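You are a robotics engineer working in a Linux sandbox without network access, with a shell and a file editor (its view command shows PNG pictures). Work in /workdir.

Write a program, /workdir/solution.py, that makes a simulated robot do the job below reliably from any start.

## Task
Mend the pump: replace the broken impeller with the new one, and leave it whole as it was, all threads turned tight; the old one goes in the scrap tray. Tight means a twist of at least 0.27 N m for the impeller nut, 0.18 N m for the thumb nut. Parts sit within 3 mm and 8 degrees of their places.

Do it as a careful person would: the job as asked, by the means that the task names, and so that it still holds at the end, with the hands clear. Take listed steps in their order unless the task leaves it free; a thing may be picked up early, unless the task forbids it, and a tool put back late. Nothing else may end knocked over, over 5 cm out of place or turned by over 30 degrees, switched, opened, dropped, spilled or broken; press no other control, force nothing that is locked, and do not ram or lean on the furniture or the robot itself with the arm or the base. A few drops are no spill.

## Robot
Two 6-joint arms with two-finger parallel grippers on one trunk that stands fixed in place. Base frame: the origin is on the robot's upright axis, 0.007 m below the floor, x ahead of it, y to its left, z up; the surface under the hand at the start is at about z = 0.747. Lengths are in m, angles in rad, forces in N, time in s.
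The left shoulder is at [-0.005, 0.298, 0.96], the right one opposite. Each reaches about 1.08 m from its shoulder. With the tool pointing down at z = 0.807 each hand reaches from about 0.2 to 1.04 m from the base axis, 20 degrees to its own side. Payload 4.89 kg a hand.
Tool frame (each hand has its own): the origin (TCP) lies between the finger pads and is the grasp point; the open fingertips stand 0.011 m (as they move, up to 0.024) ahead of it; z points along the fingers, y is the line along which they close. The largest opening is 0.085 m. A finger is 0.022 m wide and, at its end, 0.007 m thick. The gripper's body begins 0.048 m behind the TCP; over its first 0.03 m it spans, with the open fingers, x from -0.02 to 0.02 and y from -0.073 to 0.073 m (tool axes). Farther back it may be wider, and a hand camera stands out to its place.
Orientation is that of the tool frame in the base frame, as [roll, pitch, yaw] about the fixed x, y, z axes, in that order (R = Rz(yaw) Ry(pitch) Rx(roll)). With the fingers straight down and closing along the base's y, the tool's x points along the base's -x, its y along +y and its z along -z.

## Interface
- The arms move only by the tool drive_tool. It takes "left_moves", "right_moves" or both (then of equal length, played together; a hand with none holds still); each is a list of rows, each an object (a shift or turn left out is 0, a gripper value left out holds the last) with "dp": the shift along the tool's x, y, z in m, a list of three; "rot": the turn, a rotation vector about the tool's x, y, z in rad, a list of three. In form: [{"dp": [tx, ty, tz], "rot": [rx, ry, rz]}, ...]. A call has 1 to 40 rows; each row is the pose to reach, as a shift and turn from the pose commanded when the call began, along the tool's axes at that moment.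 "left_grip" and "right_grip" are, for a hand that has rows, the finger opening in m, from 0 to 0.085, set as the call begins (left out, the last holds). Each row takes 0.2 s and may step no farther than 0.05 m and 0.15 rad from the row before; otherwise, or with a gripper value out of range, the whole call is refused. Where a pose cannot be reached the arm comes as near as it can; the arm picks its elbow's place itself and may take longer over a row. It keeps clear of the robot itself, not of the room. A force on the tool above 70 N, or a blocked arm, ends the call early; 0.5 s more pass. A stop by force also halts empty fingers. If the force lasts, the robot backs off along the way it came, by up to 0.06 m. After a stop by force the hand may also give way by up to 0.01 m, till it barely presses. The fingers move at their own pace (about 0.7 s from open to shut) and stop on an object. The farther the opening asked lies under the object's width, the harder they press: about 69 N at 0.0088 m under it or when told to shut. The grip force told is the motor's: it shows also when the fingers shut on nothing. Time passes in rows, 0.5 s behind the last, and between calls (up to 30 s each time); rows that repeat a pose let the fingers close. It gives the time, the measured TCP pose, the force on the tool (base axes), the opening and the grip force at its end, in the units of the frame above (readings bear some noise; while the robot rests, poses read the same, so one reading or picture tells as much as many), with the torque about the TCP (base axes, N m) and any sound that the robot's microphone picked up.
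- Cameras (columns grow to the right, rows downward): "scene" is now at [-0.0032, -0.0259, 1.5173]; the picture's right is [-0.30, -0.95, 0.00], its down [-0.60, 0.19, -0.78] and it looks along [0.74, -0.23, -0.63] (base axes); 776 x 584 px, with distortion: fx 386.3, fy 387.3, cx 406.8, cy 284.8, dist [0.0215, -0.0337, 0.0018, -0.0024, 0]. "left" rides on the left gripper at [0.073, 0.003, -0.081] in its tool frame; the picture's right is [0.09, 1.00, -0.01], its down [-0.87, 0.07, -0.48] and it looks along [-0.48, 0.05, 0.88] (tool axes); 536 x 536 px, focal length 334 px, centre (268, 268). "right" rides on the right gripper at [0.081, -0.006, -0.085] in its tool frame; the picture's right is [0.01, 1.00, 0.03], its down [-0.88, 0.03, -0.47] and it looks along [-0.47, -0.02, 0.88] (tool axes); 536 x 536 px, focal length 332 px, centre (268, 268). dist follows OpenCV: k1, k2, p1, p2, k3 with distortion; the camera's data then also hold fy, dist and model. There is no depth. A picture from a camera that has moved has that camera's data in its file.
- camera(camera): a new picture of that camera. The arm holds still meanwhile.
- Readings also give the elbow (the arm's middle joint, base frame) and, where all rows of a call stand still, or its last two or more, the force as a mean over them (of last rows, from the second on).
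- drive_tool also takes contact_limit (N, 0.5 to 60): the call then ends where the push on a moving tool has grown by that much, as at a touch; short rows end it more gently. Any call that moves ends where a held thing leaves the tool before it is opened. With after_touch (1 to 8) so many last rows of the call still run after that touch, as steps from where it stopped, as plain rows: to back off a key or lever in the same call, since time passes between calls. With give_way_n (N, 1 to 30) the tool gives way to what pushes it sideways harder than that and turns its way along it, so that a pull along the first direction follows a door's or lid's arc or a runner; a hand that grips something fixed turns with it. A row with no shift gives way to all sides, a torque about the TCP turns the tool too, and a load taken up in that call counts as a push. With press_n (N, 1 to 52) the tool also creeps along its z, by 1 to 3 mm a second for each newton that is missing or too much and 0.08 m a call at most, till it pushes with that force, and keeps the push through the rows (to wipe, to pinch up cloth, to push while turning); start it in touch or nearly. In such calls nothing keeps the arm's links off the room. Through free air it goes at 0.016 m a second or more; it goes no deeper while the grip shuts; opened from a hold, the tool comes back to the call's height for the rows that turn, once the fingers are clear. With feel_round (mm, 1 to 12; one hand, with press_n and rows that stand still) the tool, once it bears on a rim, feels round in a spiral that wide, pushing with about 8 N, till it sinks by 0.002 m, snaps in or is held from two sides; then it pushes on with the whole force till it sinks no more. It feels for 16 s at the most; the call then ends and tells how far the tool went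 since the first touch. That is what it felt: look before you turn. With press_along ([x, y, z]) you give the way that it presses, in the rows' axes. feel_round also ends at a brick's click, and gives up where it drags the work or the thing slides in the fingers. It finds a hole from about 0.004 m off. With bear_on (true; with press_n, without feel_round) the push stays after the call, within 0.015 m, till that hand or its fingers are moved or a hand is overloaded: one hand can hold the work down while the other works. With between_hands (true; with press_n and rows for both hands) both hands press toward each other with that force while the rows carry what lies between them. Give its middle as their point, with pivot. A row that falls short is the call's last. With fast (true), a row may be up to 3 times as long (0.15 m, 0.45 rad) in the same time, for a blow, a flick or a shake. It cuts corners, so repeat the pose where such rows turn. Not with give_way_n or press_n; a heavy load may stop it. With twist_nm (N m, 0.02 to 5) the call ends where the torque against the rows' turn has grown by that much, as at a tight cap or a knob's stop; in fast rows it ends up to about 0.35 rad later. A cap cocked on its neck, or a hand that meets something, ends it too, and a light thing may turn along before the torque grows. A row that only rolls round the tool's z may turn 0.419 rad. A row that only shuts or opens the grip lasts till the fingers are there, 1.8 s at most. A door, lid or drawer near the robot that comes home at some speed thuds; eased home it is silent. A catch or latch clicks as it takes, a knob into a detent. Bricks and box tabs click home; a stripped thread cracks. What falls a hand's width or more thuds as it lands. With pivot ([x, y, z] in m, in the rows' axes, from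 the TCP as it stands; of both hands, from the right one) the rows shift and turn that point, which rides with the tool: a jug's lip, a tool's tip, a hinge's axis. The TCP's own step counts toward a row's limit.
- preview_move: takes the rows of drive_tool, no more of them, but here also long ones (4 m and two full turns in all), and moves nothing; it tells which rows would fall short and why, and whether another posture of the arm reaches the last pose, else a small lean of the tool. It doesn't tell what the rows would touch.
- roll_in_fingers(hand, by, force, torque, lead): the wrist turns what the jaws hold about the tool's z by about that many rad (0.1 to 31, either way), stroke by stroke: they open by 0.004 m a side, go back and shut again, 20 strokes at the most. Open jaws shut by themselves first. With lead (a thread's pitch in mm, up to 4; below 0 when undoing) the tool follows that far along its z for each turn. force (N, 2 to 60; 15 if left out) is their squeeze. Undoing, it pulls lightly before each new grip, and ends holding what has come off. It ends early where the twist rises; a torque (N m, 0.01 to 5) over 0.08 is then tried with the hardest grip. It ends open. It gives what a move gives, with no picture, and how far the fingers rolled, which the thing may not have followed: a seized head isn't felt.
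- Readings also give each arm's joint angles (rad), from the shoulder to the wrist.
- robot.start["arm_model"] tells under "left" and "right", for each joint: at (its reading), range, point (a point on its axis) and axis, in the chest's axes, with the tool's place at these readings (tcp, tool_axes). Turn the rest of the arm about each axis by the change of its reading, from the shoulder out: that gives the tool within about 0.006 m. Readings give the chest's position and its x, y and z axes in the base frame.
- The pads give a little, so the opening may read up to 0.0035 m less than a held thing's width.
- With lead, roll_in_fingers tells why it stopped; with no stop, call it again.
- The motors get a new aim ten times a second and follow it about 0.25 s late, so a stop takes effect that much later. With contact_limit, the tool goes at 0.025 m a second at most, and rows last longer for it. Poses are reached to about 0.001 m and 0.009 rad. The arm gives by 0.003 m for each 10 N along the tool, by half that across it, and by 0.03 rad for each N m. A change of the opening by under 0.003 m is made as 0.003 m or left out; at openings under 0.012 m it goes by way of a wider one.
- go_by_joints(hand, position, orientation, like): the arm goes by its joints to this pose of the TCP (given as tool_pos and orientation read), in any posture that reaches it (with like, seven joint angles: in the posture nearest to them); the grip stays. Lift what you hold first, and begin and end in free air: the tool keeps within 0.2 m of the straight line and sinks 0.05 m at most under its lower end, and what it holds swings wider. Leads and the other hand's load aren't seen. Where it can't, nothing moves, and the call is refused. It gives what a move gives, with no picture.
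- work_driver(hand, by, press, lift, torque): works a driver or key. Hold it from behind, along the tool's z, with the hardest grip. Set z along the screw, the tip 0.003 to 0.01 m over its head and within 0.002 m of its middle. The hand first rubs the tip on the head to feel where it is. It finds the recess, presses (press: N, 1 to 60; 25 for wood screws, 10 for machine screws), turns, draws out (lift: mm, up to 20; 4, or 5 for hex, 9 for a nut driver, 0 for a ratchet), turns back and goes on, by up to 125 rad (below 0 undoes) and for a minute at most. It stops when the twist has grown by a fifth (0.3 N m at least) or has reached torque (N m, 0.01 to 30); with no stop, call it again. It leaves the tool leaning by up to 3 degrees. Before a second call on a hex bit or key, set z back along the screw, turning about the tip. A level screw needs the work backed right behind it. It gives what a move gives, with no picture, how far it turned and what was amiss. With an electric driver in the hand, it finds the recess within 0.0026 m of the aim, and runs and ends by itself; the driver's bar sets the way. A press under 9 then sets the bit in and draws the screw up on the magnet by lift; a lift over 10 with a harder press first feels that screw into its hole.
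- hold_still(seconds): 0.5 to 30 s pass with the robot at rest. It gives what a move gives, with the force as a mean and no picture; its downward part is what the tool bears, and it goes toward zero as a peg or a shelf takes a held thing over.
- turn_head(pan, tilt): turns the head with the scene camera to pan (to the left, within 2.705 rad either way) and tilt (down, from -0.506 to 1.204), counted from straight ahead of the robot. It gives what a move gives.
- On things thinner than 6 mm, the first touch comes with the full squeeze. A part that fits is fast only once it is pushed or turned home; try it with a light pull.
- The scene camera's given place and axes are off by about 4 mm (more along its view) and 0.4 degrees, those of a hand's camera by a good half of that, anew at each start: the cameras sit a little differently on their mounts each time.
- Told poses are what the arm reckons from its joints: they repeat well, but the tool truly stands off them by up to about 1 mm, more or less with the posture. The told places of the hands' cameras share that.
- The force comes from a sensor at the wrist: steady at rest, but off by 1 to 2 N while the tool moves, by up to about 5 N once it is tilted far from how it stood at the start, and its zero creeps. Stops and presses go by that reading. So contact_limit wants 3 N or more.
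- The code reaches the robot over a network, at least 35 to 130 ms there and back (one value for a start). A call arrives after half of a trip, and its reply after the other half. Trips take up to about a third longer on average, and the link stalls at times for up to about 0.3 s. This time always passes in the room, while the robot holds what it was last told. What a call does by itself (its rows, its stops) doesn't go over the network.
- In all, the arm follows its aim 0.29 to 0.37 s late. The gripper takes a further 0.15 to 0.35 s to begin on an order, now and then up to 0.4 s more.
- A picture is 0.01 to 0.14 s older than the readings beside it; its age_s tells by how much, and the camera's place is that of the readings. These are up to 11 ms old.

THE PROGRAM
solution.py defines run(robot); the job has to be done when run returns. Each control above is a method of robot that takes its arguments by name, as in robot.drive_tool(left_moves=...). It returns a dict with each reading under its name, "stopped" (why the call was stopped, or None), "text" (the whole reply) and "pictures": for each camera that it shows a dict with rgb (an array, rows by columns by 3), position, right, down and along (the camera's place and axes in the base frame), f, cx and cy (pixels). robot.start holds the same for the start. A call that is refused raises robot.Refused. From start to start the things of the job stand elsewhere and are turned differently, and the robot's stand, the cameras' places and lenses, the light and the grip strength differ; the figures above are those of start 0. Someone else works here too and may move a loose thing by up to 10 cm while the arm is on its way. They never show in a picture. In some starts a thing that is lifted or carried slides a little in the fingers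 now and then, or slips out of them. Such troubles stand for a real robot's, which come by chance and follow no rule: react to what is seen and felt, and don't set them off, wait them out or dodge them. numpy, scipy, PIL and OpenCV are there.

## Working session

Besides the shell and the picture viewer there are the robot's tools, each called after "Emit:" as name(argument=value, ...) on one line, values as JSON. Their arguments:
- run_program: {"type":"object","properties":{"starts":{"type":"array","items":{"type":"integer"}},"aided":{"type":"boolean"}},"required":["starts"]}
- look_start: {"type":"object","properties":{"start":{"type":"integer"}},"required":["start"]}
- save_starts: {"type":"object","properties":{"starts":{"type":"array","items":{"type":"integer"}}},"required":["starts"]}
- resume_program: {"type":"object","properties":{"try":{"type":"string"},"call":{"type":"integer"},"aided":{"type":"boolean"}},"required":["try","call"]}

Start 0 reads:
time: 0.0
left_tool_pos: [0.5602, 0.0017, 1.0658]
left_orientation: [-3.142, 0.0, -3.141]
left_ft_force: [0.2, -0.1, 0.1]
left_ft_torque: [0.02, 0.02, 0.0]
left_finger_gap: 0.0853
left_grasp_force: 0.1
left_joint angles: [0.489, 0.36, 0.0, 1.339, 1.698, 1.571, 0.489]
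left_elbow: [0.1888, 0.344, 1.358]
right_tool_pos: [0.57, -0.5396, 1.1645]
right_orientation: [3.142, 0.0, -3.142]
right_ft_force: [0.0, 0.0, 0.2]
right_ft_torque: [0.0, 0.0, 0.0]
right_finger_gap: 0.0853
right_grasp_force: 0.1
right_joint angles: [-0.489, 0.035, 0.0, 1.48, 1.515, 1.571, -0.489]
right_elbow: [0.0771, -0.421, 1.3852]
chest position: [0.0, 0.0, 0.9602]
chest axes: [[1.0, 0.0, 0.0], [0.0, 1.0, 0.0], [0.0, 0.0, 1.0]]
head pan, tilt: [-0.304, 0.677]
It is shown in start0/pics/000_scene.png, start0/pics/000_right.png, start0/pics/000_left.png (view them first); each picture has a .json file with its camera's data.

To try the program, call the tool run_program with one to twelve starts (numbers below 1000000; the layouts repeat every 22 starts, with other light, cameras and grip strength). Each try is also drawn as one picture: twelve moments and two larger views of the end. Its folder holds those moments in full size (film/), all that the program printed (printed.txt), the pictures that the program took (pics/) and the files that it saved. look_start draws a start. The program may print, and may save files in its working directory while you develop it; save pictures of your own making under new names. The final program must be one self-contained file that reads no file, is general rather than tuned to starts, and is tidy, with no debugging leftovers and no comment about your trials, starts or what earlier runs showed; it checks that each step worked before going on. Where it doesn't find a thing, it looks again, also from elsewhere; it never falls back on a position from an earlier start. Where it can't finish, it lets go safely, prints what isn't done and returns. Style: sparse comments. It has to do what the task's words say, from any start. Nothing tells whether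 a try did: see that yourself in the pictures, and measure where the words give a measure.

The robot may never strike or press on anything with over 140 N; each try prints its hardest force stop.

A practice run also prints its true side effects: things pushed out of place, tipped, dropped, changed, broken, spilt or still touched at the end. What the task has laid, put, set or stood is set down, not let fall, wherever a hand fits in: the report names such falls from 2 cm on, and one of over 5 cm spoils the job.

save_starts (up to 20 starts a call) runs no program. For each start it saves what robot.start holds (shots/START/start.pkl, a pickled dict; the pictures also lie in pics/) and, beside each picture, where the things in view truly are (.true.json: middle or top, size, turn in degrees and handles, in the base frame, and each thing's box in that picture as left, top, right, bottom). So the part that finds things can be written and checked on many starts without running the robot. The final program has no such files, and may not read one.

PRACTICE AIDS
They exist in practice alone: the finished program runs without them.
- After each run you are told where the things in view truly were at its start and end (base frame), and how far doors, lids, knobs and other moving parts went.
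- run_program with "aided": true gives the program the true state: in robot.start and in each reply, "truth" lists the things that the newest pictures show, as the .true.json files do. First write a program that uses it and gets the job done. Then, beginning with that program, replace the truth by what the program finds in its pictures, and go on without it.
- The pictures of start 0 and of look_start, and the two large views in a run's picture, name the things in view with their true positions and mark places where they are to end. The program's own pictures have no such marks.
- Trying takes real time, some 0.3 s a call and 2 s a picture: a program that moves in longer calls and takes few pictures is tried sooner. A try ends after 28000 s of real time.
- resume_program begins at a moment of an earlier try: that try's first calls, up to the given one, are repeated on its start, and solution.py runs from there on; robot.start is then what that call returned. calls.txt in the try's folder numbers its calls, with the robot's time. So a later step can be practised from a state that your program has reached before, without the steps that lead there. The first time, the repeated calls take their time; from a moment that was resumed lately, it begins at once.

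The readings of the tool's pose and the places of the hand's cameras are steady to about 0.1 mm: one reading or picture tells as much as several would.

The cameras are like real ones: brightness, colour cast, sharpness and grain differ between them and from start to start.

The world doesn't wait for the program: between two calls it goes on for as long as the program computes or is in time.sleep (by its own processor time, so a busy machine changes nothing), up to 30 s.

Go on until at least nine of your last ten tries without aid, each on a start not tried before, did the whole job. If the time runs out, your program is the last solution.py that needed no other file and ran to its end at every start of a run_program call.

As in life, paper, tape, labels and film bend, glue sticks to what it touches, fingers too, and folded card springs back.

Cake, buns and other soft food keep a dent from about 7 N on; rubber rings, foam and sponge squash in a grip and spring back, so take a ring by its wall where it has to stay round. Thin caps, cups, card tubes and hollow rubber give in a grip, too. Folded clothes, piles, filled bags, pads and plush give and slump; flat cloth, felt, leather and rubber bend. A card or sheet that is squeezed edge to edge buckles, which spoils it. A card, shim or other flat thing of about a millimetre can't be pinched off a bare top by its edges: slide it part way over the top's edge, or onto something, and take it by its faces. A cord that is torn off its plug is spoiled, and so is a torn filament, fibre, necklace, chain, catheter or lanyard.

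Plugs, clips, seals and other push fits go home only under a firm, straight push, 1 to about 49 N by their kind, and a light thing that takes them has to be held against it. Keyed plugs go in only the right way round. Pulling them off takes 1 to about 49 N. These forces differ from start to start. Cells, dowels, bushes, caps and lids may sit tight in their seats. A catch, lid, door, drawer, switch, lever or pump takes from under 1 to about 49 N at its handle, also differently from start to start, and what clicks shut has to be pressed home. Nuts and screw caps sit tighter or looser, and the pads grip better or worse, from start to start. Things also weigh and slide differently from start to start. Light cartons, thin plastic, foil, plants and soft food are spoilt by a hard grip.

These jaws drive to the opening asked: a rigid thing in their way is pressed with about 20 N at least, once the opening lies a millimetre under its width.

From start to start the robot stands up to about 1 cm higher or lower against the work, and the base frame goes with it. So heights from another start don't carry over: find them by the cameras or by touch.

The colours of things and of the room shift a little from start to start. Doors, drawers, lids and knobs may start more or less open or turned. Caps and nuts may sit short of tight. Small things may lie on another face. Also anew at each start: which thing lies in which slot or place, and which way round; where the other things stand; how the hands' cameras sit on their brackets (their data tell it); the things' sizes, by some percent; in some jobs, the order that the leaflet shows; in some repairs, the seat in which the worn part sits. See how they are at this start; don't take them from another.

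```bash
cd /workdir; ls -laR . | head -50; cat start0/pics/*.json; nproc; free -g; python3 -c "import cv2, scipy, numpy; print(cv2.__version__, scipy.__version__, numpy.__version__)"
```

```text
.:
total 16
drwxr-xr-x  4 agent agent 4096 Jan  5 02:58 .
drwxr-xr-x 22 root  root  4096 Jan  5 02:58 ..
drwxr-xr-x  2 agent agent 4096 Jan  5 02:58 pics
drwxr-xr-x  3 agent agent 4096 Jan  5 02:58 start0

./pics:
total 8
drwxr-xr-x 2 agent agent 4096 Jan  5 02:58 .
drwxr-xr-x 4 agent agent 4096 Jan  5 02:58 ..

./start0:
total 12
drwxr-xr-x 3 agent agent 4096 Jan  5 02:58 .
drwxr-xr-x 4 agent agent 4096 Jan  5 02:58 ..
drwxr-xr-x 2 agent agent 4096 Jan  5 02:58 pics

./start0/pics:
total 1396
drwxr-xr-x 2 agent agent   4096 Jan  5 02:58 .
drwxr-xr-x 3 agent agent   4096 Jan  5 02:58 ..
-rw-r--r-- 1 agent agent    197 Jan  1  1970 000_left.json
-rw-r--r-- 1 agent agent 420798 Jan  1  1970 000_left.png
-rw-r--r-- 1 agent agent    199 Jan  1  1970 000_right.json
-rw-r--r-- 1 agent agent 403318 Jan  1  1970 000_right.png
-rw-r--r-- 1 agent agent    278 Jan  1  1970 000_scene.json
-rw-r--r-- 1 agent agent 579349 Jan  1  1970 000_scene.png
{"position": [0.4876, 0.0051, 1.1477], "right": [-0.0843, 0.9964, 0.0131], "down": [0.8723, 0.0674, 0.4843], "along": [0.4816, 0.0523, -0.8748], "f": 334.4, "cx": 268.0, "cy": 268.0, "age_s": 0.09}{"position": [0.49, -0.5455, 1.2489], "right": [-0.0126, 0.9995, -0.0305], "down": [0.8809, 0.0256, 0.4726], "along": [0.4731, -0.0208, -0.8807], "f": 331.8, "cx": 268.0, "cy": 268.0, "age_s": 0.081}{"position": [-0.0032, -0.0259, 1.5173], "right": [-0.2982, -0.9545, 0.0], "down": [-0.5985, 0.187, -0.779], "along": [0.7435, -0.2323, -0.6271], "f": 386.3, "cx": 406.8, "cy": 284.8, "fy": 387.3, "dist": [0.0215, -0.0337, 0.0018, -0.0024, 0], "model": "radial",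 "age_s": 0.096}2
               total        used        free      shared  buff/cache   available
Mem:               3           0           3           0           0           3
Swap:              0           0           0
4.12.0 1.16.1 2.3.5
```

View /workdir/start0/pics/000_scene.png

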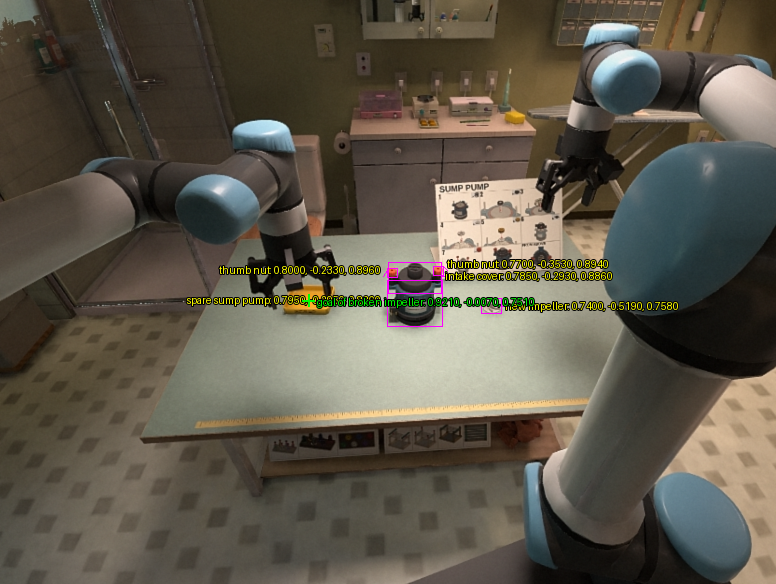

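View /workdir/start0/pics/000_right.png

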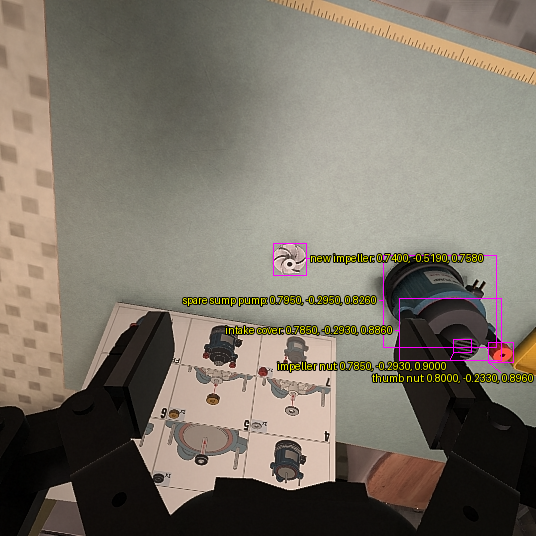

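View /workdir/start0/pics/000_left.png

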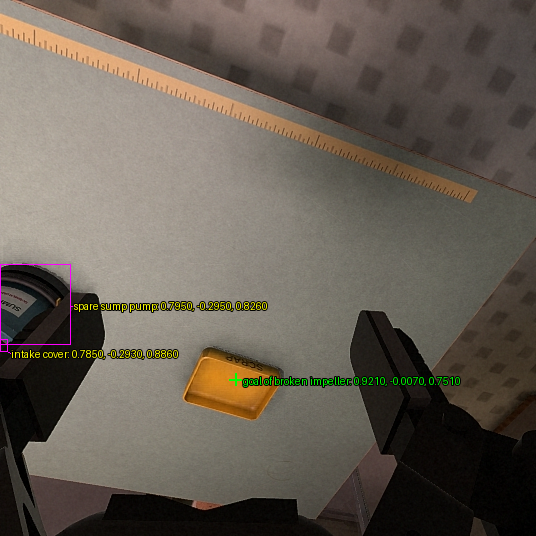

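Emit:
save_starts(starts=[0,1,2,3,4,5,6,7,8,9,10,11])

```text
shots/0: start.pkl, pics/000_scene.true.json, pics/000_right.true.json, pics/000_left.true.json
shots/1: start.pkl, pics/000_scene.true.json, pics/000_right.true.json, pics/000_left.true.json
shots/2: start.pkl, pics/000_scene.true.json, pics/000_right.true.json, pics/000_left.true.json
shots/3: start.pkl, pics/000_scene.true.json, pics/000_right.true.json, pics/000_left.true.json
shots/4: start.pkl, pics/000_scene.true.json, pics/000_right.true.json, pics/000_left.true.json
shots/5: start.pkl, pics/000_scene.true.json, pics/000_right.true.json, pics/000_left.true.json
shots/6: start.pkl, pics/000_scene.true.json, pics/000_right.true.json, pics/000_left.true.json
shots/7: start.pkl, pics/000_scene.true.json, pics/000_right.true.json, pics/000_left.true.json
shots/8: start.pkl, pics/000_scene.true.json, pics/000_right.true.json, pics/000_left.true.json
shots/9: start.pkl, pics/000_scene.true.json, pics/000_right.true.json, pics/000_left.true.json
shots/10: start.pkl, pics/000_scene.true.json, pics/000_right.true.json, pics/000_left.true.json
shots/11: start.pkl, pics/000_scene.true.json, pics/000_right.true.json, pics/000_left.true.json
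```

```bash
cd /workdir; ls -R shots | head -40; cat shots/0/pics/*scene*.true.json; python3 -c "
import pickle
d=pickle.load(open('shots/0/start.pkl','rb'))
for k,v in d.items():
    if k=='pictures':
        for c,p in v.items(): print(c,{a:(b if a!='rgb' else b.shape) for a,b in p.items()})
    else: print(k,repr(v))
"
```

```text
shots:
0
1
10
11
2
3
4
5
6
7
8
9

shots/0:
pics
start.pkl

shots/0/pics:
000_left.json
000_left.png
000_left.true.json
000_right.json
000_right.png
000_right.true.json
000_scene.json
000_scene.png
000_scene.true.json

shots/1:
pics
start.pkl

shots/1/pics:
000_left.json
000_left.png
000_left.true.json
000_right.json
000_right.png
000_right.true.json
{"time_s": 0.0, "things": [{"name": "spare sump pump", "centre": [0.795, -0.295, 0.826], "size": [0.153, 0.143, 0.159], "yaw": -104.0, "tilt": 0, "foot_top_z": [0.747, 0.905], "box": [387, 280, 442, 326]}, {"name": "new impeller", "centre": [0.74, -0.519, 0.758], "size": [0.056, 0.053, 0.022], "yaw": -9.0, "tilt": 0, "foot_top_z": [0.747, 0.769], "box": [481, 298, 501, 313]}, {"name": "intake cover", "centre": [0.785, -0.293, 0.886], "size": [0.145, 0.092, 0.053], "yaw": -104.0, "tilt": 0, "foot_top_z": [0.859, 0.912], "box": [388, 262, 441, 293]}, {"name": "impeller nut", "centre": [0.785, -0.293, 0.9], "size": [0.025, 0.025, 0.012], "yaw": -104.0, "tilt": 0, "foot_top_z": [0.894, 0.906]}, {"name": "thumb nut", "centre": [0.8, -0.233, 0.896], "size": [0.026, 0.026, 0.018], "yaw": 110.0, "tilt": 0, "foot_top_z": [0.887, 0.905], "box": [387, 268, 397, 277]}, {"name": "thumb nut", "centre": [0.77, -0.353, 0.894], "size": [0.026, 0.026, 0.018], "yaw": -104.0, "tilt": 0, "foot_top_z": [0.885, 0.903], "box": [433, 266, 443, 275]}, {"name": "scrap", "top": [0.921, -0.007, 0.751], "size": [0.127, 0.103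], "yaw": -109.0}]}stopped None
text 'time: 0.0\nleft_tool_pos: [0.5602, 0.0017, 1.0658]\nleft_orientation: [-3.142, 0.0, -3.141]\nleft_ft_force: [0.2, -0.1, 0.1]\nleft_ft_torque: [0.02, 0.02, 0.0]\nleft_finger_gap: 0.0853\nleft_grasp_force: 0.1\nleft_joint angles: [0.489, 0.36, 0.0, 1.339, 1.698, 1.571, 0.489]\nleft_elbow: [0.1888, 0.344, 1.358]\nright_tool_pos: [0.57, -0.5396, 1.1645]\nright_orientation: [3.142, 0.0, -3.142]\nright_ft_force: [0.0, 0.0, 0.2]\nright_ft_torque: [0.0, 0.0, 0.0]\nright_finger_gap: 0.0853\nright_grasp_force: 0.1\nright_joint angles: [-0.489, 0.035, 0.0, 1.48, 1.515, 1.571, -0.489]\nright_elbow: [0.0771, -0.421, 1.3852]\nchest position: [0.0, 0.0, 0.9602]\nchest axes: [[1.0, 0.0, 0.0], [0.0, 1.0, 0.0], [0.0, 0.0, 1.0]]\nhead pan, tilt: [-0.304, 0.677]'
time 0.0
left_tool_pos [0.5602, 0.0017, 1.0658]
left_orientation [-3.142, 0.0, -3.141]
left_ft_force [0.2, -0.1, 0.1]
left_ft_torque [0.02, 0.02, 0.0]
left_finger_gap 0.0853
left_grasp_force 0.1
left_joint angles [0.489, 0.36, 0.0, 1.339, 1.698, 1.571, 0.489]
left_elbow [0.1888, 0.344, 1.358]
right_tool_pos [0.57, -0.5396, 1.1645]
right_orientation [3.142, 0.0, -3.142]
right_ft_force [0.0, 0.0, 0.2]
right_ft_torque [0.0, 0.0, 0.0]
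right_finger_gap 0.0853
right_grasp_force 0.1
right_joint angles [-0.489, 0.035, 0.0, 1.48, 1.515, 1.571, -0.489]
right_elbow [0.0771, -0.421, 1.3852]
chest position [0.0, 0.0, 0.9602]
chest axes [[1.0, 0.0, 0.0], [0.0, 1.0, 0.0], [0.0, 0.0, 1.0]]
head pan, tilt [-0.304, 0.677]
scene {'position': array([-0.0032, -0.0259,  1.5173]), 'right': array([-0.2982, -0.9545,  0.    ]), 'down': array([-0.5985,  0.187 , -0.779 ]), 'along': array([ 0.7435, -0.2323, -0.6271]), 'f': 386.3, 'cx': 406.8, 'cy': 284.8, 'fy': 387.3, 'dist': array([ 0.0215, -0.0337,  0.0018, -0.0024,  0.    ]), 'model': 'radial', 'age_s': 0.096, 'rgb': (584, 776, 3)}
right {'position': array([ 0.49  , -0.5455,  1.2489]), 'right': array([-0.0126,  0.9995, -0.0305]), 'down': array([0.8809, 0.0256, 0.4726]), 'along': array([ 0.4731, -0.0208, -0.8807]), 'f': 331.8, 'cx': 268.0, 'cy': 268.0, 'age_s': 0.081, 'rgb': (536, 536, 3)}
left {'position': array([0.4876, 0.0051, 1.1477]), 'right': array([-0.0843,  0.9964,  0.0131]), 'down': array([0.8723, 0.0674, 0.4843]), 'along': array([ 0.4816,  0.0523, -0.8748]), 'f': 334.4, 'cx': 268.0, 'cy': 268.0, 'age_s': 0.09, 'rgb': (536, 536, 3)}
arm_model {'left': {'at': [0.48922, 0.35936, 0.00017, 1.33884, 1.69786, 1.57045, 0.48904], 'range': [[-2.96706, 2.96706], [-1.65806, 1.95477], [0.0, 0.0], [0.03491, 2.86234], [-1.15192, 4.76475], [-2.96706, 2.96706], [-3.05433, 3.05433]], 'point': [[0.06, 0.42, 0.0], [-0.0048, 0.2982, 0.0], [-0.0048, 0.2982, 0.0], [0.1886, 0.3436, 0.3979], [0.5319, 0.1609, 0.3481], [0.4722, 0.0488, 0.3481], [0.5604, 0.0018, 0.248]], 'axis': [[0.0, 0.0, -1.0], [0.4699, 0.8827, 0.0], [0.0, 0.0, 0.0], [0.4699, 0.8827, 0.0], [-0.4699, -0.8827, 0.0], [0.8827, -0.4699, -0.0003], [0.0004, 0.0001, 1.0]], 'slides': [False, False, False, False, False, False, False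], 'tcp': [0.5604, 0.0017, 0.106], 'tool_axes': [[-1.0, 0.0002, 0.0004], [0.0002, 1.0, -0.0001], [-0.0004, -0.0001, -1.0]]}, 'right': {'at': [-0.48939, 0.03578, 0.0, 1.47952, 1.5146, 1.57045, -0.48922], 'range': [[-2.96706, 2.96706], [-1.65806, 1.95477], [0.0, 0.0], [0.03491, 2.86234], [-1.15192, 4.76475], [-2.96706, 2.96706], [-3.05433, 3.05433]], 'point': [[0.06, -0.42, 0.0], [0.1249, -0.2982, 0.0], [0.1249, -0.2982, 0.0], [0.0767, -0.421, 0.4247], [0.4222, -0.6049, 0.4465], [0.4819, -0.4929, 0.4465], [0.5701, -0.5398, 0.3464]], 'axis': [[0.0, 0.0, 1.0], [0.4701, 0.8826, 0.0], [0.0, 0.0, 0.0], [0.4701, 0.8826, 0.0], [-0.4701, -0.8826, 0.0], [-0.8826, 0.4701, 0.0007], [-0.0004, 0.0007, -1.0]], 'slides': [False, False, False, False, False, False, False], 'tcp': [0.57, -0.5397, 0.2044], 'tool_axes': [[-1.0, 0.0001, 0.0004], [0.0001, 1.0, 0.0007], [-0.0004, 0.0007, -1.0]]}}
```

Emit:
save_starts(starts=[12,13,14,15,16,17,18,19,20,21])

```text
shots/12: start.pkl, pics/000_scene.true.json, pics/000_right.true.json, pics/000_left.true.json
shots/13: start.pkl, pics/000_scene.true.json, pics/000_right.true.json, pics/000_left.true.json
shots/14: start.pkl, pics/000_scene.true.json, pics/000_right.true.json, pics/000_left.true.json
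shots/15: start.pkl, pics/000_scene.true.json, pics/000_right.true.json, pics/000_left.true.json
shots/16: start.pkl, pics/000_scene.true.json, pics/000_right.true.json, pics/000_left.true.json
shots/17: start.pkl, pics/000_scene.true.json, pics/000_right.true.json, pics/000_left.true.json
shots/18: start.pkl, pics/000_scene.true.json, pics/000_right.true.json, pics/000_left.true.json
shots/19: start.pkl, pics/000_scene.true.json, pics/000_right.true.json, pics/000_left.true.json
shots/20: start.pkl, pics/000_scene.true.json, pics/000_right.true.json, pics/000_left.true.json
shots/21: start.pkl, pics/000_scene.true.json, pics/000_right.true.json, pics/000_left.true.json
```

```bash
cd /workdir; python3 -c "
import pickle, json, glob
for s in range(22):
    try: d=pickle.load(open(f'shots/{s}/start.pkl','rb'))
    except Exception as e: continue
    print('==',s,d['left_tool_pos'],d['right_tool_pos'],d['head pan, tilt'],d['chest position'])
    seen=set()
    for f in sorted(glob.glob(f'shots/{s}/pics/*.true.json'))[::-1]:
        for t in json.load(open(f))['things']:
            k=(t['name'],str(t.get('centre',t.get('top'))))
            if k in seen: continue
            seen.add(k)
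            print('  ',{a:b for a,b in t.items() if a!='box'}.values())
" | sed 's/dict_values//'
```

```text
== 0 [0.5602, 0.0017, 1.0658] [0.57, -0.5396, 1.1645] [-0.304, 0.677] [0.0, 0.0, 0.9602]
   (['spare sump pump', [0.795, -0.295, 0.826], [0.153, 0.143, 0.159], -104.0, 0, [0.747, 0.905]])
   (['new impeller', [0.74, -0.519, 0.758], [0.056, 0.053, 0.022], -9.0, 0, [0.747, 0.769]])
   (['intake cover', [0.785, -0.293, 0.886], [0.145, 0.092, 0.053], -104.0, 0, [0.859, 0.912]])
   (['impeller nut', [0.785, -0.293, 0.9], [0.025, 0.025, 0.012], -104.0, 0, [0.894, 0.906]])
   (['thumb nut', [0.8, -0.233, 0.896], [0.026, 0.026, 0.018], 110.0, 0, [0.887, 0.905]])
   (['thumb nut', [0.77, -0.353, 0.894], [0.026, 0.026, 0.018], -104.0, 0, [0.885, 0.903]])
   (['scrap', [0.921, -0.007, 0.751], [0.127, 0.103], -109.0])
== 1 [0.593, 0.1994, 1.056] [0.6967, -0.3833, 1.0646] [-0.031, 0.719] [0.0, -0.0001, 0.9601]
   (['spare sump pump', [0.83, -0.08, 0.813], [0.153, 0.142, 0.159], -105.0, 0, [0.734, 0.893]])
   (['new impeller', [0.751, -0.353, 0.745], [0.056, 0.053, 0.022], 6.0, 0, [0.734, 0.756]])
   (['intake cover', [0.82, -0.077, 0.873], [0.144, 0.092, 0.053], -105.0, 0, [0.846, 0.9]])
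   (['impeller nut', [0.82, -0.077, 0.887], [0.025, 0.025, 0.012], -105.0, 0, [0.881, 0.893]])
   (['thumb nut', [0.837, -0.017, 0.882], [0.026, 0.026, 0.018], 135.0, 0, [0.873, 0.891]])
   (['thumb nut', [0.804, -0.137, 0.882], [0.026, 0.026, 0.018], -105.0, 0, [0.873, 0.891]])
   (['scrap', [0.795, 0.139, 0.738], [0.133, 0.099], -68.0])
   (['scrap tray', [0.795, 0.139, 0.748], [0.14, 0.105, 0.028], -68.0, 0, [0.734, 0.762]])
   (['sump pump leaflet', [0.99, -0.362, 0.864], [0.41, 0.188, 0.259], -96.0, 0, [0.734, 0.993]])
== 2 [0.5026, 0.2481, 1.0981] [0.4685, -0.073, 1.1281] [0.145, 0.749] [0.0001, 0.0001, 0.96]
   (['spare sump pump', [0.743, 0.101, 0.809], [0.149, 0.14, 0.155], -86.0, 0, [0.731, 0.886]])
   (['new impeller', [0.79, -0.145, 0.742], [0.055, 0.052, 0.022], 96.0, 0, [0.731, 0.753]])
   (['intake cover', [0.733, 0.1, 0.867], [0.142, 0.09, 0.052], -86.0, 0, [0.841, 0.893]])
   (['thumb nut', [0.729, 0.161, 0.875], [0.026, 0.026, 0.018], -86.0, 0, [0.867, 0.884]])
   (['thumb nut', [0.737, 0.04, 0.875], [0.026, 0.026, 0.018], -86.0, 0, [0.867, 0.884]])
   (['scrap', [0.773, 0.405, 0.735], [0.124, 0.105], -108.0])
== 3 [0.5693, 0.1953, 1.1055] [0.5068, -0.2403, 1.0373] [0.007, 0.756] [0.0001, 0.0001, 0.9599]
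   (['spare sump pump', [0.824, -0.017, 0.809], [0.145, 0.136, 0.151], -88.0, 0, [0.733, 0.884]])
   (['new impeller', [0.874, -0.232, 0.744], [0.054, 0.051, 0.021], 106.0, 0, [0.733, 0.755]])
   (['intake cover', [0.815, -0.017, 0.866], [0.138, 0.088, 0.051], -88.0, 0, [0.84, 0.891]])
   (['thumb nut', [0.812, 0.042, 0.875], [0.025, 0.025, 0.017], -153.0, 0, [0.866, 0.883]])
   (['thumb nut', [0.817, -0.077, 0.874], [0.025, 0.025, 0.017], -88.0, 0, [0.865, 0.883]])
   (['scrap', [0.859, 0.27, 0.738], [0.122, 0.099], -94.0])
== 4 [0.5519, 0.1014, 1.1187] [0.479, -0.4793, 1.1121] [-0.225, 0.745] [-0.0001, -0.0, 0.9599]
   (['spare sump pump', [0.72, -0.238, 0.812], [0.141, 0.132, 0.147], -102.0, 0, [0.739, 0.885]])
   (['new impeller', [0.71, -0.455, 0.749], [0.052, 0.049, 0.02], 166.0, 0, [0.739, 0.759]])
   (['intake cover', [0.711, -0.236, 0.867], [0.134, 0.085, 0.049], -102.0, 0, [0.842, 0.892]])
   (['thumb nut', [0.723, -0.18, 0.876], [0.024, 0.024, 0.017], -169.0, 0, [0.867, 0.884]])
   (['thumb nut', [0.699, -0.292, 0.875], [0.024, 0.024, 0.017], -102.0, 0, [0.867, 0.883]])
   (['scrap', [0.825, -0.015, 0.742], [0.126, 0.111], -133.0])
== 5 [0.5177, 0.215, 1.0575] [0.5092, -0.2338, 1.1498] [0.129, 0.803] [0.0002, -0.0, 0.96]
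   (['spare sump pump', [0.779, -0.019, 0.817], [0.144, 0.135, 0.15], -88.0, 0, [0.742, 0.892]])
   (['new impeller', [0.787, -0.249, 0.753], [0.053, 0.05, 0.021], 6.0, 0, [0.742, 0.763]])
   (['intake cover', [0.769, -0.019, 0.874], [0.136, 0.087, 0.05], -88.0, 0, [0.848, 0.899]])
   (['thumb nut', [0.767, 0.04, 0.882], [0.025, 0.025, 0.017], 151.0, 0, [0.874, 0.891]])
   (['thumb nut', [0.771, -0.078, 0.882], [0.025, 0.025, 0.017], -88.0, 0, [0.873, 0.89]])
   (['scrap', [0.813, 0.284, 0.746], [0.131, 0.099], -106.0])
   (['scrap tray', [0.813, 0.284, 0.755], [0.138, 0.104, 0.026], -106.0, 0, [0.742, 0.768]])
== 6 [0.5498, 0.1094, 1.1062] [0.5341, -0.3017, 1.1081] [-0.126, 0.723] [-0.0001, 0.0001, 0.9599]
   (['spare sump pump', [0.76, -0.121, 0.819], [0.141, 0.132, 0.147], -100.0, 0, [0.746, 0.893]])
   (['new impeller', [0.719, -0.348, 0.756], [0.052, 0.05, 0.02], -6.0, 0, [0.746, 0.766]])
   (['intake cover', [0.75, -0.12, 0.875], [0.134, 0.086, 0.049], -100.0, 0, [0.85, 0.899]])
   (['thumb nut', [0.761, -0.063, 0.884], [0.024, 0.024, 0.017], 95.0, 0, [0.876, 0.892]])
   (['thumb nut', [0.74, -0.176, 0.884], [0.024, 0.024, 0.017], 120.0, 0, [0.876, 0.893]])
   (['scrap', [0.844, 0.173, 0.75], [0.119, 0.105], -93.0])
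== 7 [0.5586, 0.0499, 1.0994] [0.5425, -0.4054, 1.1441] [-0.194, 0.716] [0.0, -0.0001, 0.9599]
   (['spare sump pump', [0.786, -0.183, 0.809], [0.148, 0.138, 0.154], -100.0, 0, [0.732, 0.886]])
   (['new impeller', [0.746, -0.41, 0.743], [0.054, 0.052, 0.021], -6.0, 0, [0.733, 0.754]])
   (['intake cover', [0.776, -0.182, 0.867], [0.14, 0.089, 0.052], -100.0, 0, [0.841, 0.893]])
   (['thumb nut', [0.787, -0.122, 0.876], [0.025, 0.025, 0.017], 133.0, 0, [0.867, 0.885]])
   (['thumb nut', [0.766, -0.241, 0.877], [0.025, 0.025, 0.017], 8.0, 0, [0.868, 0.885]])
   (['scrap', [0.863, 0.076, 0.737], [0.12, 0.099], -120.0])
== 8 [0.5554, 0.0705, 1.1047] [0.492, -0.3483, 1.1241] [-0.01, 0.7] [-0.0, 0.0001, 0.9599]
   (['spare sump pump', [0.669, -0.182, 0.816], [0.145, 0.136, 0.151], -103.0, 0, [0.74, 0.891]])
   (['new impeller', [0.652, -0.403, 0.751], [0.054, 0.051, 0.021], 59.0, 0, [0.74, 0.762]])
   (['intake cover', [0.659, -0.18, 0.873], [0.138, 0.088, 0.051], -103.0, 0, [0.848, 0.898]])
   (['impeller nut', [0.659, -0.18, 0.888], [0.024, 0.024, 0.011], -47.0, 0, [0.882, 0.894]])
   (['thumb nut', [0.672, -0.122, 0.882], [0.025, 0.025, 0.017], 141.0, 0, [0.873, 0.89]])
   (['thumb nut', [0.646, -0.238, 0.882], [0.025, 0.025, 0.017], -113.0, 0, [0.873, 0.89]])
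   (['scrap', [0.801, 0.092, 0.745], [0.123, 0.102], -91.0])
   (['scrap tray', [0.801, 0.092, 0.754], [0.129, 0.108, 0.026], -91.0, 0, [0.74, 0.767]])
== 9 [0.5517, 0.0984, 1.1275] [0.5053, -0.2417, 1.0972] [-0.087, 0.728] [-0.0, 0.0001, 0.96]
   (['spare sump pump', [0.773, -0.12, 0.808], [0.144, 0.134, 0.149], -97.0, 0, [0.734, 0.883]])
   (['new impeller', [0.746, -0.349, 0.744], [0.053, 0.05, 0.021], -7.0, 0, [0.734, 0.754]])
   (['intake cover', [0.764, -0.119, 0.865], [0.136, 0.087, 0.05], -97.0, 0, [0.839, 0.89]])
   (['thumb nut', [0.771, -0.061, 0.873], [0.025, 0.025, 0.017], 82.0, 0, [0.864, 0.881]])
   (['thumb nut', [0.757, -0.177, 0.873], [0.025, 0.025, 0.017], -97.0, 0, [0.864, 0.881]])
   (['scrap', [0.876, 0.178, 0.738], [0.116, 0.112], -69.0])
== 10 [0.6226, 0.2455, 1.1178] [0.5716, -0.2597, 1.0551] [0.042, 0.728] [-0.0, 0.0, 0.96]
   (['spare sump pump', [0.845, 0.003, 0.822], [0.153, 0.143, 0.159], -100.0, 0, [0.743, 0.902]])
   (['new impeller', [0.823, -0.315, 0.754], [0.056, 0.054, 0.022], 0.0, 0, [0.743, 0.765]])
   (['intake cover', [0.835, 0.005, 0.882], [0.145, 0.092, 0.053], -100.0, 0, [0.855, 0.909]])
   (['thumb nut', [0.846, 0.066, 0.891], [0.026, 0.026, 0.018], -100.0, 0, [0.881, 0.9]])
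   (['thumb nut', [0.824, -0.057, 0.892], [0.026, 0.026, 0.018], -75.0, 0, [0.883, 0.901]])
   (['scrap', [0.805, 0.2, 0.747], [0.132, 0.1], -81.0])
   (['scrap tray', [0.805, 0.2, 0.755], [0.138, 0.106, 0.025], -81.0, 0, [0.743, 0.768]])
== 11 [0.5588, 0.0478, 1.0695] [0.535, -0.4708, 1.1535] [-0.281, 0.792] [0.0, 0.0001, 0.9601]
   (['spare sump pump', [0.658, -0.206, 0.818], [0.152, 0.142, 0.158], -102.0, 0, [0.739, 0.896]])
   (['new impeller', [0.615, -0.441, 0.75], [0.056, 0.053, 0.022], -18.0, 0, [0.739, 0.761]])
   (['intake cover', [0.649, -0.204, 0.877], [0.144, 0.092, 0.053], -102.0, 0, [0.85, 0.904]])
   (['impeller nut', [0.649, -0.204, 0.893], [0.025, 0.025, 0.012], 135.0, 0, [0.887, 0.899]])
   (['thumb nut', [0.661, -0.143, 0.885], [0.026, 0.026, 0.018], -102.0, 0, [0.876, 0.894]])
   (['thumb nut', [0.636, -0.264, 0.886], [0.026, 0.026, 0.018], 8.0, 0, [0.877, 0.895]])
   (['scrap', [0.765, 0.02, 0.742], [0.133, 0.108], -72.0])
   (['scrap tray', [0.765, 0.02, 0.751], [0.139, 0.114, 0.024], -72.0, 0, [0.739, 0.763]])
== 12 [0.6383, 0.3921, 1.1189] [0.6157, -0.2186, 1.1225] [-0.044, 0.721] [0.0, 0.0001, 0.96]
   (['spare sump pump', [0.721, 0.025, 0.814], [0.15, 0.141, 0.156], -91.0, 0, [0.736, 0.892]])
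   (['new impeller', [0.716, -0.205, 0.747], [0.055, 0.053, 0.022], 3.0, 0, [0.736, 0.757]])
   (['intake cover', [0.711, 0.025, 0.873], [0.143, 0.091, 0.052], -91.0, 0, [0.846, 0.899]])
   (['impeller nut', [0.711, 0.025, 0.888], [0.025, 0.025, 0.012], -27.0, 0, [0.882, 0.894]])
   (['thumb nut', [0.712, 0.086, 0.881], [0.026, 0.026, 0.018], -10.0, 0, [0.872, 0.89]])
   (['thumb nut', [0.71, -0.037, 0.881], [0.026, 0.026, 0.018], -91.0, 0, [0.872, 0.89]])
   (['scrap', [0.766, 0.324, 0.74], [0.13, 0.099], -108.0])
   (['scrap tray', [0.766, 0.324, 0.75], [0.136, 0.104, 0.028], -108.0, 0, [0.736, 0.764]])
   (['sump pump leaflet', [0.873, -0.313, 0.86], [0.395, 0.181, 0.249], -90.0, 0, [0.736, 0.985]])
== 13 [0.596, 0.2706, 1.1518] [0.6142, -0.3305, 1.0865] [-0.045, 0.682] [0.0001, 0.0002, 0.9599]
   (['spare sump pump', [0.868, -0.057, 0.826], [0.153, 0.143, 0.159], -91.0, 0, [0.747, 0.905]])
   (['new impeller', [0.907, -0.295, 0.758], [0.056, 0.054, 0.022], -84.0, 0, [0.747, 0.769]])
   (['intake cover', [0.858, -0.057, 0.886], [0.145, 0.092, 0.053], -91.0, 0, [0.859, 0.913]])
   (['thumb nut', [0.859, 0.005, 0.895], [0.026, 0.026, 0.018], 50.0, 0, [0.886, 0.904]])
   (['thumb nut', [0.856, -0.119, 0.894], [0.026, 0.026, 0.018], -91.0, 0, [0.885, 0.903]])
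   (['scrap', [0.911, 0.256, 0.75], [0.116, 0.107], -96.0])
== 14 [0.6799, 0.3132, 1.0558] [0.5401, -0.2926, 1.1431] [0.052, 0.794] [-0.0001, 0.0, 0.96]
   (['spare sump pump', [0.704, -0.061, 0.813], [0.148, 0.138, 0.153], -88.0, 0, [0.736, 0.889]])
   (['new impeller', [0.74, -0.252, 0.747], [0.054, 0.052, 0.021], -82.0, 0, [0.736, 0.757]])
   (['intake cover', [0.694, -0.062, 0.87], [0.14, 0.089, 0.051], -88.0, 0, [0.845, 0.896]])
   (['impeller nut', [0.694, -0.062, 0.884], [0.024, 0.024, 0.012], -88.0, 0, [0.879, 0.89]])
   (['thumb nut', [0.692, -0.001, 0.879], [0.025, 0.025, 0.017], -4.0, 0, [0.87, 0.888]])
   (['thumb nut', [0.696, -0.122, 0.88], [0.025, 0.025, 0.017], -132.0, 0, [0.871, 0.888]])
   (['scrap', [0.759, 0.218, 0.74], [0.127, 0.097], -118.0])
   (['scrap tray', [0.759, 0.218, 0.749], [0.133, 0.102, 0.027], -118.0, 0, [0.736, 0.763]])
== 15 [0.5211, 0.4204, 1.0635] [0.4696, -0.061, 1.1277] [0.281, 0.749] [-0.0, -0.0, 0.96]
   (['spare sump pump', [0.742, 0.161, 0.809], [0.141, 0.132, 0.147], -81.0, 0, [0.735, 0.882]])
   (['new impeller', [0.783, -0.073, 0.746], [0.052, 0.049, 0.02], 12.0, 0, [0.735, 0.756]])
   (['intake cover', [0.733, 0.159, 0.864], [0.134, 0.085, 0.049], -81.0, 0, [0.839, 0.888]])
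   (['thumb nut', [0.724, 0.216, 0.872], [0.024, 0.024, 0.017], -81.0, 0, [0.863, 0.88]])
   (['thumb nut', [0.742, 0.103, 0.872], [0.024, 0.024, 0.017], -81.0, 0, [0.863, 0.88]])
   (['scrap', [0.761, 0.44, 0.74], [0.13, 0.099], -74.0])
   (['scrap tray', [0.761, 0.44, 0.749], [0.136, 0.105, 0.027], -74.0, 0, [0.735, 0.762]])
== 16 [0.5468, 0.3596, 1.1018] [0.5764, -0.147, 1.0562] [0.157, 0.761] [-0.0001, 0.0, 0.9601]
   (['spare sump pump', [0.717, 0.077, 0.82], [0.147, 0.138, 0.153], -81.0, 0, [0.743, 0.896]])
   (['new impeller', [0.754, -0.149, 0.754], [0.054, 0.052, 0.021], 10.0, 0, [0.743, 0.765]])
   (['intake cover', [0.707, 0.076, 0.877], [0.14, 0.089, 0.051], -81.0, 0, [0.852, 0.903]])
   (['impeller nut', [0.707, 0.076, 0.891], [0.024, 0.024, 0.012], -81.0, 0, [0.886, 0.897]])
   (['thumb nut', [0.698, 0.135, 0.887], [0.025, 0.025, 0.017], -130.0, 0, [0.879, 0.896]])
   (['thumb nut', [0.716, 0.016, 0.887], [0.025, 0.025, 0.017], -12.0, 0, [0.878, 0.896]])
   (['scrap', [0.707, 0.303, 0.747], [0.122, 0.1], -87.0])
   (['scrap tray', [0.707, 0.303, 0.756], [0.128, 0.106, 0.026], -87.0, 0, [0.743, 0.769]])
== 17 [0.535, 0.1655, 1.112] [0.6496, -0.4527, 1.1159] [0.017, 0.744] [0.0001, 0.0001, 0.9599]
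   (['spare sump pump', [0.739, -0.17, 0.824], [0.146, 0.136, 0.152], -100.0, 0, [0.748, 0.9]])
   (['new impeller', [0.733, -0.346, 0.759], [0.054, 0.051, 0.021], -11.0, 0, [0.748, 0.769]])
   (['intake cover', [0.73, -0.168, 0.881], [0.138, 0.088, 0.051], -100.0, 0, [0.856, 0.907]])
   (['impeller nut', [0.73, -0.168, 0.895], [0.024, 0.024, 0.012], -100.0, 0, [0.889, 0.901]])
   (['thumb nut', [0.741, -0.11, 0.889], [0.025, 0.025, 0.017], -100.0, 0, [0.881, 0.898]])
   (['thumb nut', [0.719, -0.227, 0.89], [0.025, 0.025, 0.017], 39.0, 0, [0.881, 0.898]])
   (['scrap', [0.804, 0.147, 0.752], [0.122, 0.101], -100.0])
   (['sump pump leaflet', [0.972, -0.459, 0.871], [0.39, 0.179, 0.246], -90.0, 0, [0.748, 0.994]])
   (['scrap tray', [0.804, 0.147, 0.761], [0.128, 0.107, 0.025], -100.0, 0, [0.748, 0.774]])
== 18 [0.5238, 0.1991, 1.1184] [0.5038, -0.2454, 1.1417] [-0.026, 0.679] [-0.0, -0.0, 0.9599]
   (['spare sump pump', [0.715, -0.058, 0.814], [0.145, 0.135, 0.15], -85.0, 0, [0.739, 0.889]])
   (['new impeller', [0.753, -0.286, 0.749], [0.053, 0.051, 0.021], 4.0, 0, [0.739, 0.76]])
   (['intake cover', [0.706, -0.059, 0.871], [0.137, 0.088, 0.05], -85.0, 0, [0.845, 0.896]])
   (['impeller nut', [0.706, -0.059, 0.885], [0.024, 0.024, 0.011], 44.0, 0, [0.879, 0.891]])
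   (['thumb nut', [0.701, 0.0, 0.88], [0.025, 0.025, 0.017], -133.0, 0, [0.871, 0.888]])
   (['thumb nut', [0.711, -0.118, 0.88], [0.025, 0.025, 0.017], 180.0, 0, [0.872, 0.889]])
   (['scrap', [0.735, 0.186, 0.743], [0.123, 0.106], -69.0])
   (['scrap tray', [0.735, 0.186, 0.752], [0.129, 0.112, 0.027], -69.0, 0, [0.739, 0.766]])
== 19 [0.5946, 0.2497, 1.0543] [0.55, -0.2326, 1.1327] [0.086, 0.724] [0.0001, -0.0001, 0.9599]
   (['spare sump pump', [0.788, 0.045, 0.825], [0.146, 0.136, 0.152], -76.0, 0, [0.749, 0.901]])
   (['new impeller', [0.849, -0.192, 0.76], [0.054, 0.051, 0.021], 24.0, 0, [0.749, 0.771]])
   (['intake cover', [0.779, 0.043, 0.883], [0.138, 0.088, 0.051], -76.0, 0, [0.857, 0.908]])
   (['impeller nut', [0.779, 0.043, 0.897], [0.024, 0.024, 0.012], -170.0, 0, [0.891, 0.903]])
   (['thumb nut', [0.765, 0.101, 0.891], [0.025, 0.025, 0.017], -76.0, 0, [0.882, 0.899]])
   (['thumb nut', [0.793, -0.015, 0.892], [0.025, 0.025, 0.017], 91.0, 0, [0.883, 0.901]])
   (['scrap', [0.771, 0.337, 0.754], [0.118, 0.108], -100.0])
   (['scrap tray', [0.771, 0.337, 0.763], [0.124, 0.114, 0.027], -100.0, 0, [0.749, 0.777]])
== 20 [0.5594, 0.0248, 1.0722] [0.6098, -0.4061, 1.0864] [-0.243, 0.668] [0.0, -0.0, 0.96]
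   (['spare sump pump', [0.909, -0.24, 0.821], [0.151, 0.141, 0.157], -114.0, 0, [0.742, 0.899]])
   (['new impeller', [0.848, -0.508, 0.753], [0.055, 0.053, 0.022], -179.0, 0, [0.742, 0.764]])
   (['intake cover', [0.9, -0.236, 0.88], [0.143, 0.091, 0.053], -114.0, 0, [0.853, 0.906]])
   (['thumb nut', [0.925, -0.18, 0.888], [0.026, 0.026, 0.018], 51.0, 0, [0.879, 0.897]])
   (['thumb nut', [0.875, -0.292, 0.888], [0.026, 0.026, 0.018], -114.0, 0, [0.879, 0.897]])
   (['scrap', [0.89, -0.007, 0.746], [0.133, 0.099], -102.0])
== 21 [0.5242, 0.2008, 1.1222] [0.6129, -0.1744, 1.1082] [0.058, 0.696] [0.0001, 0.0, 0.9601]
   (['spare sump pump', [0.858, 0.023, 0.809], [0.152, 0.142, 0.158], -88.0, 0, [0.73, 0.888]])
   (['new impeller', [0.891, -0.199, 0.741], [0.056, 0.053, 0.022], -117.0, 0, [0.73, 0.752]])
   (['intake cover', [0.848, 0.022, 0.868], [0.144, 0.092, 0.053], -88.0, 0, [0.842, 0.895]])
   (['thumb nut', [0.846, 0.084, 0.877], [0.026, 0.026, 0.018], 96.0, 0, [0.868, 0.886]])
   (['thumb nut', [0.851, -0.04, 0.877], [0.026, 0.026, 0.018], 160.0, 0, [0.868, 0.886]])
   (['scrap', [0.883, 0.32, 0.734], [0.131, 0.102], -84.0])
```

```bash
cd /workdir; mkdir -p tmp; python3 -c "
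import pickle, numpy as np, cv2
for k in range(2):
    ims=[]
    for s in range(k*11,k*11+11):
        d=pickle.load(open(f'shots/{s}/start.pkl','rb'))
        im=d['pictures']['scene']['rgb'][100:450,130:680,::-1].copy()
        cv2.putText(im,str(s),(5,25),0,1,(0,255,0),2)
        ims.append(im)
    ims.append(ims[-1]*0)
    cv2.imwrite(f'tmp/scenes{k}.png',np.vstack([np.hstack(ims[i:i+3]) for i in range(0,12,3)]))
"
```

```text
(no output)
```

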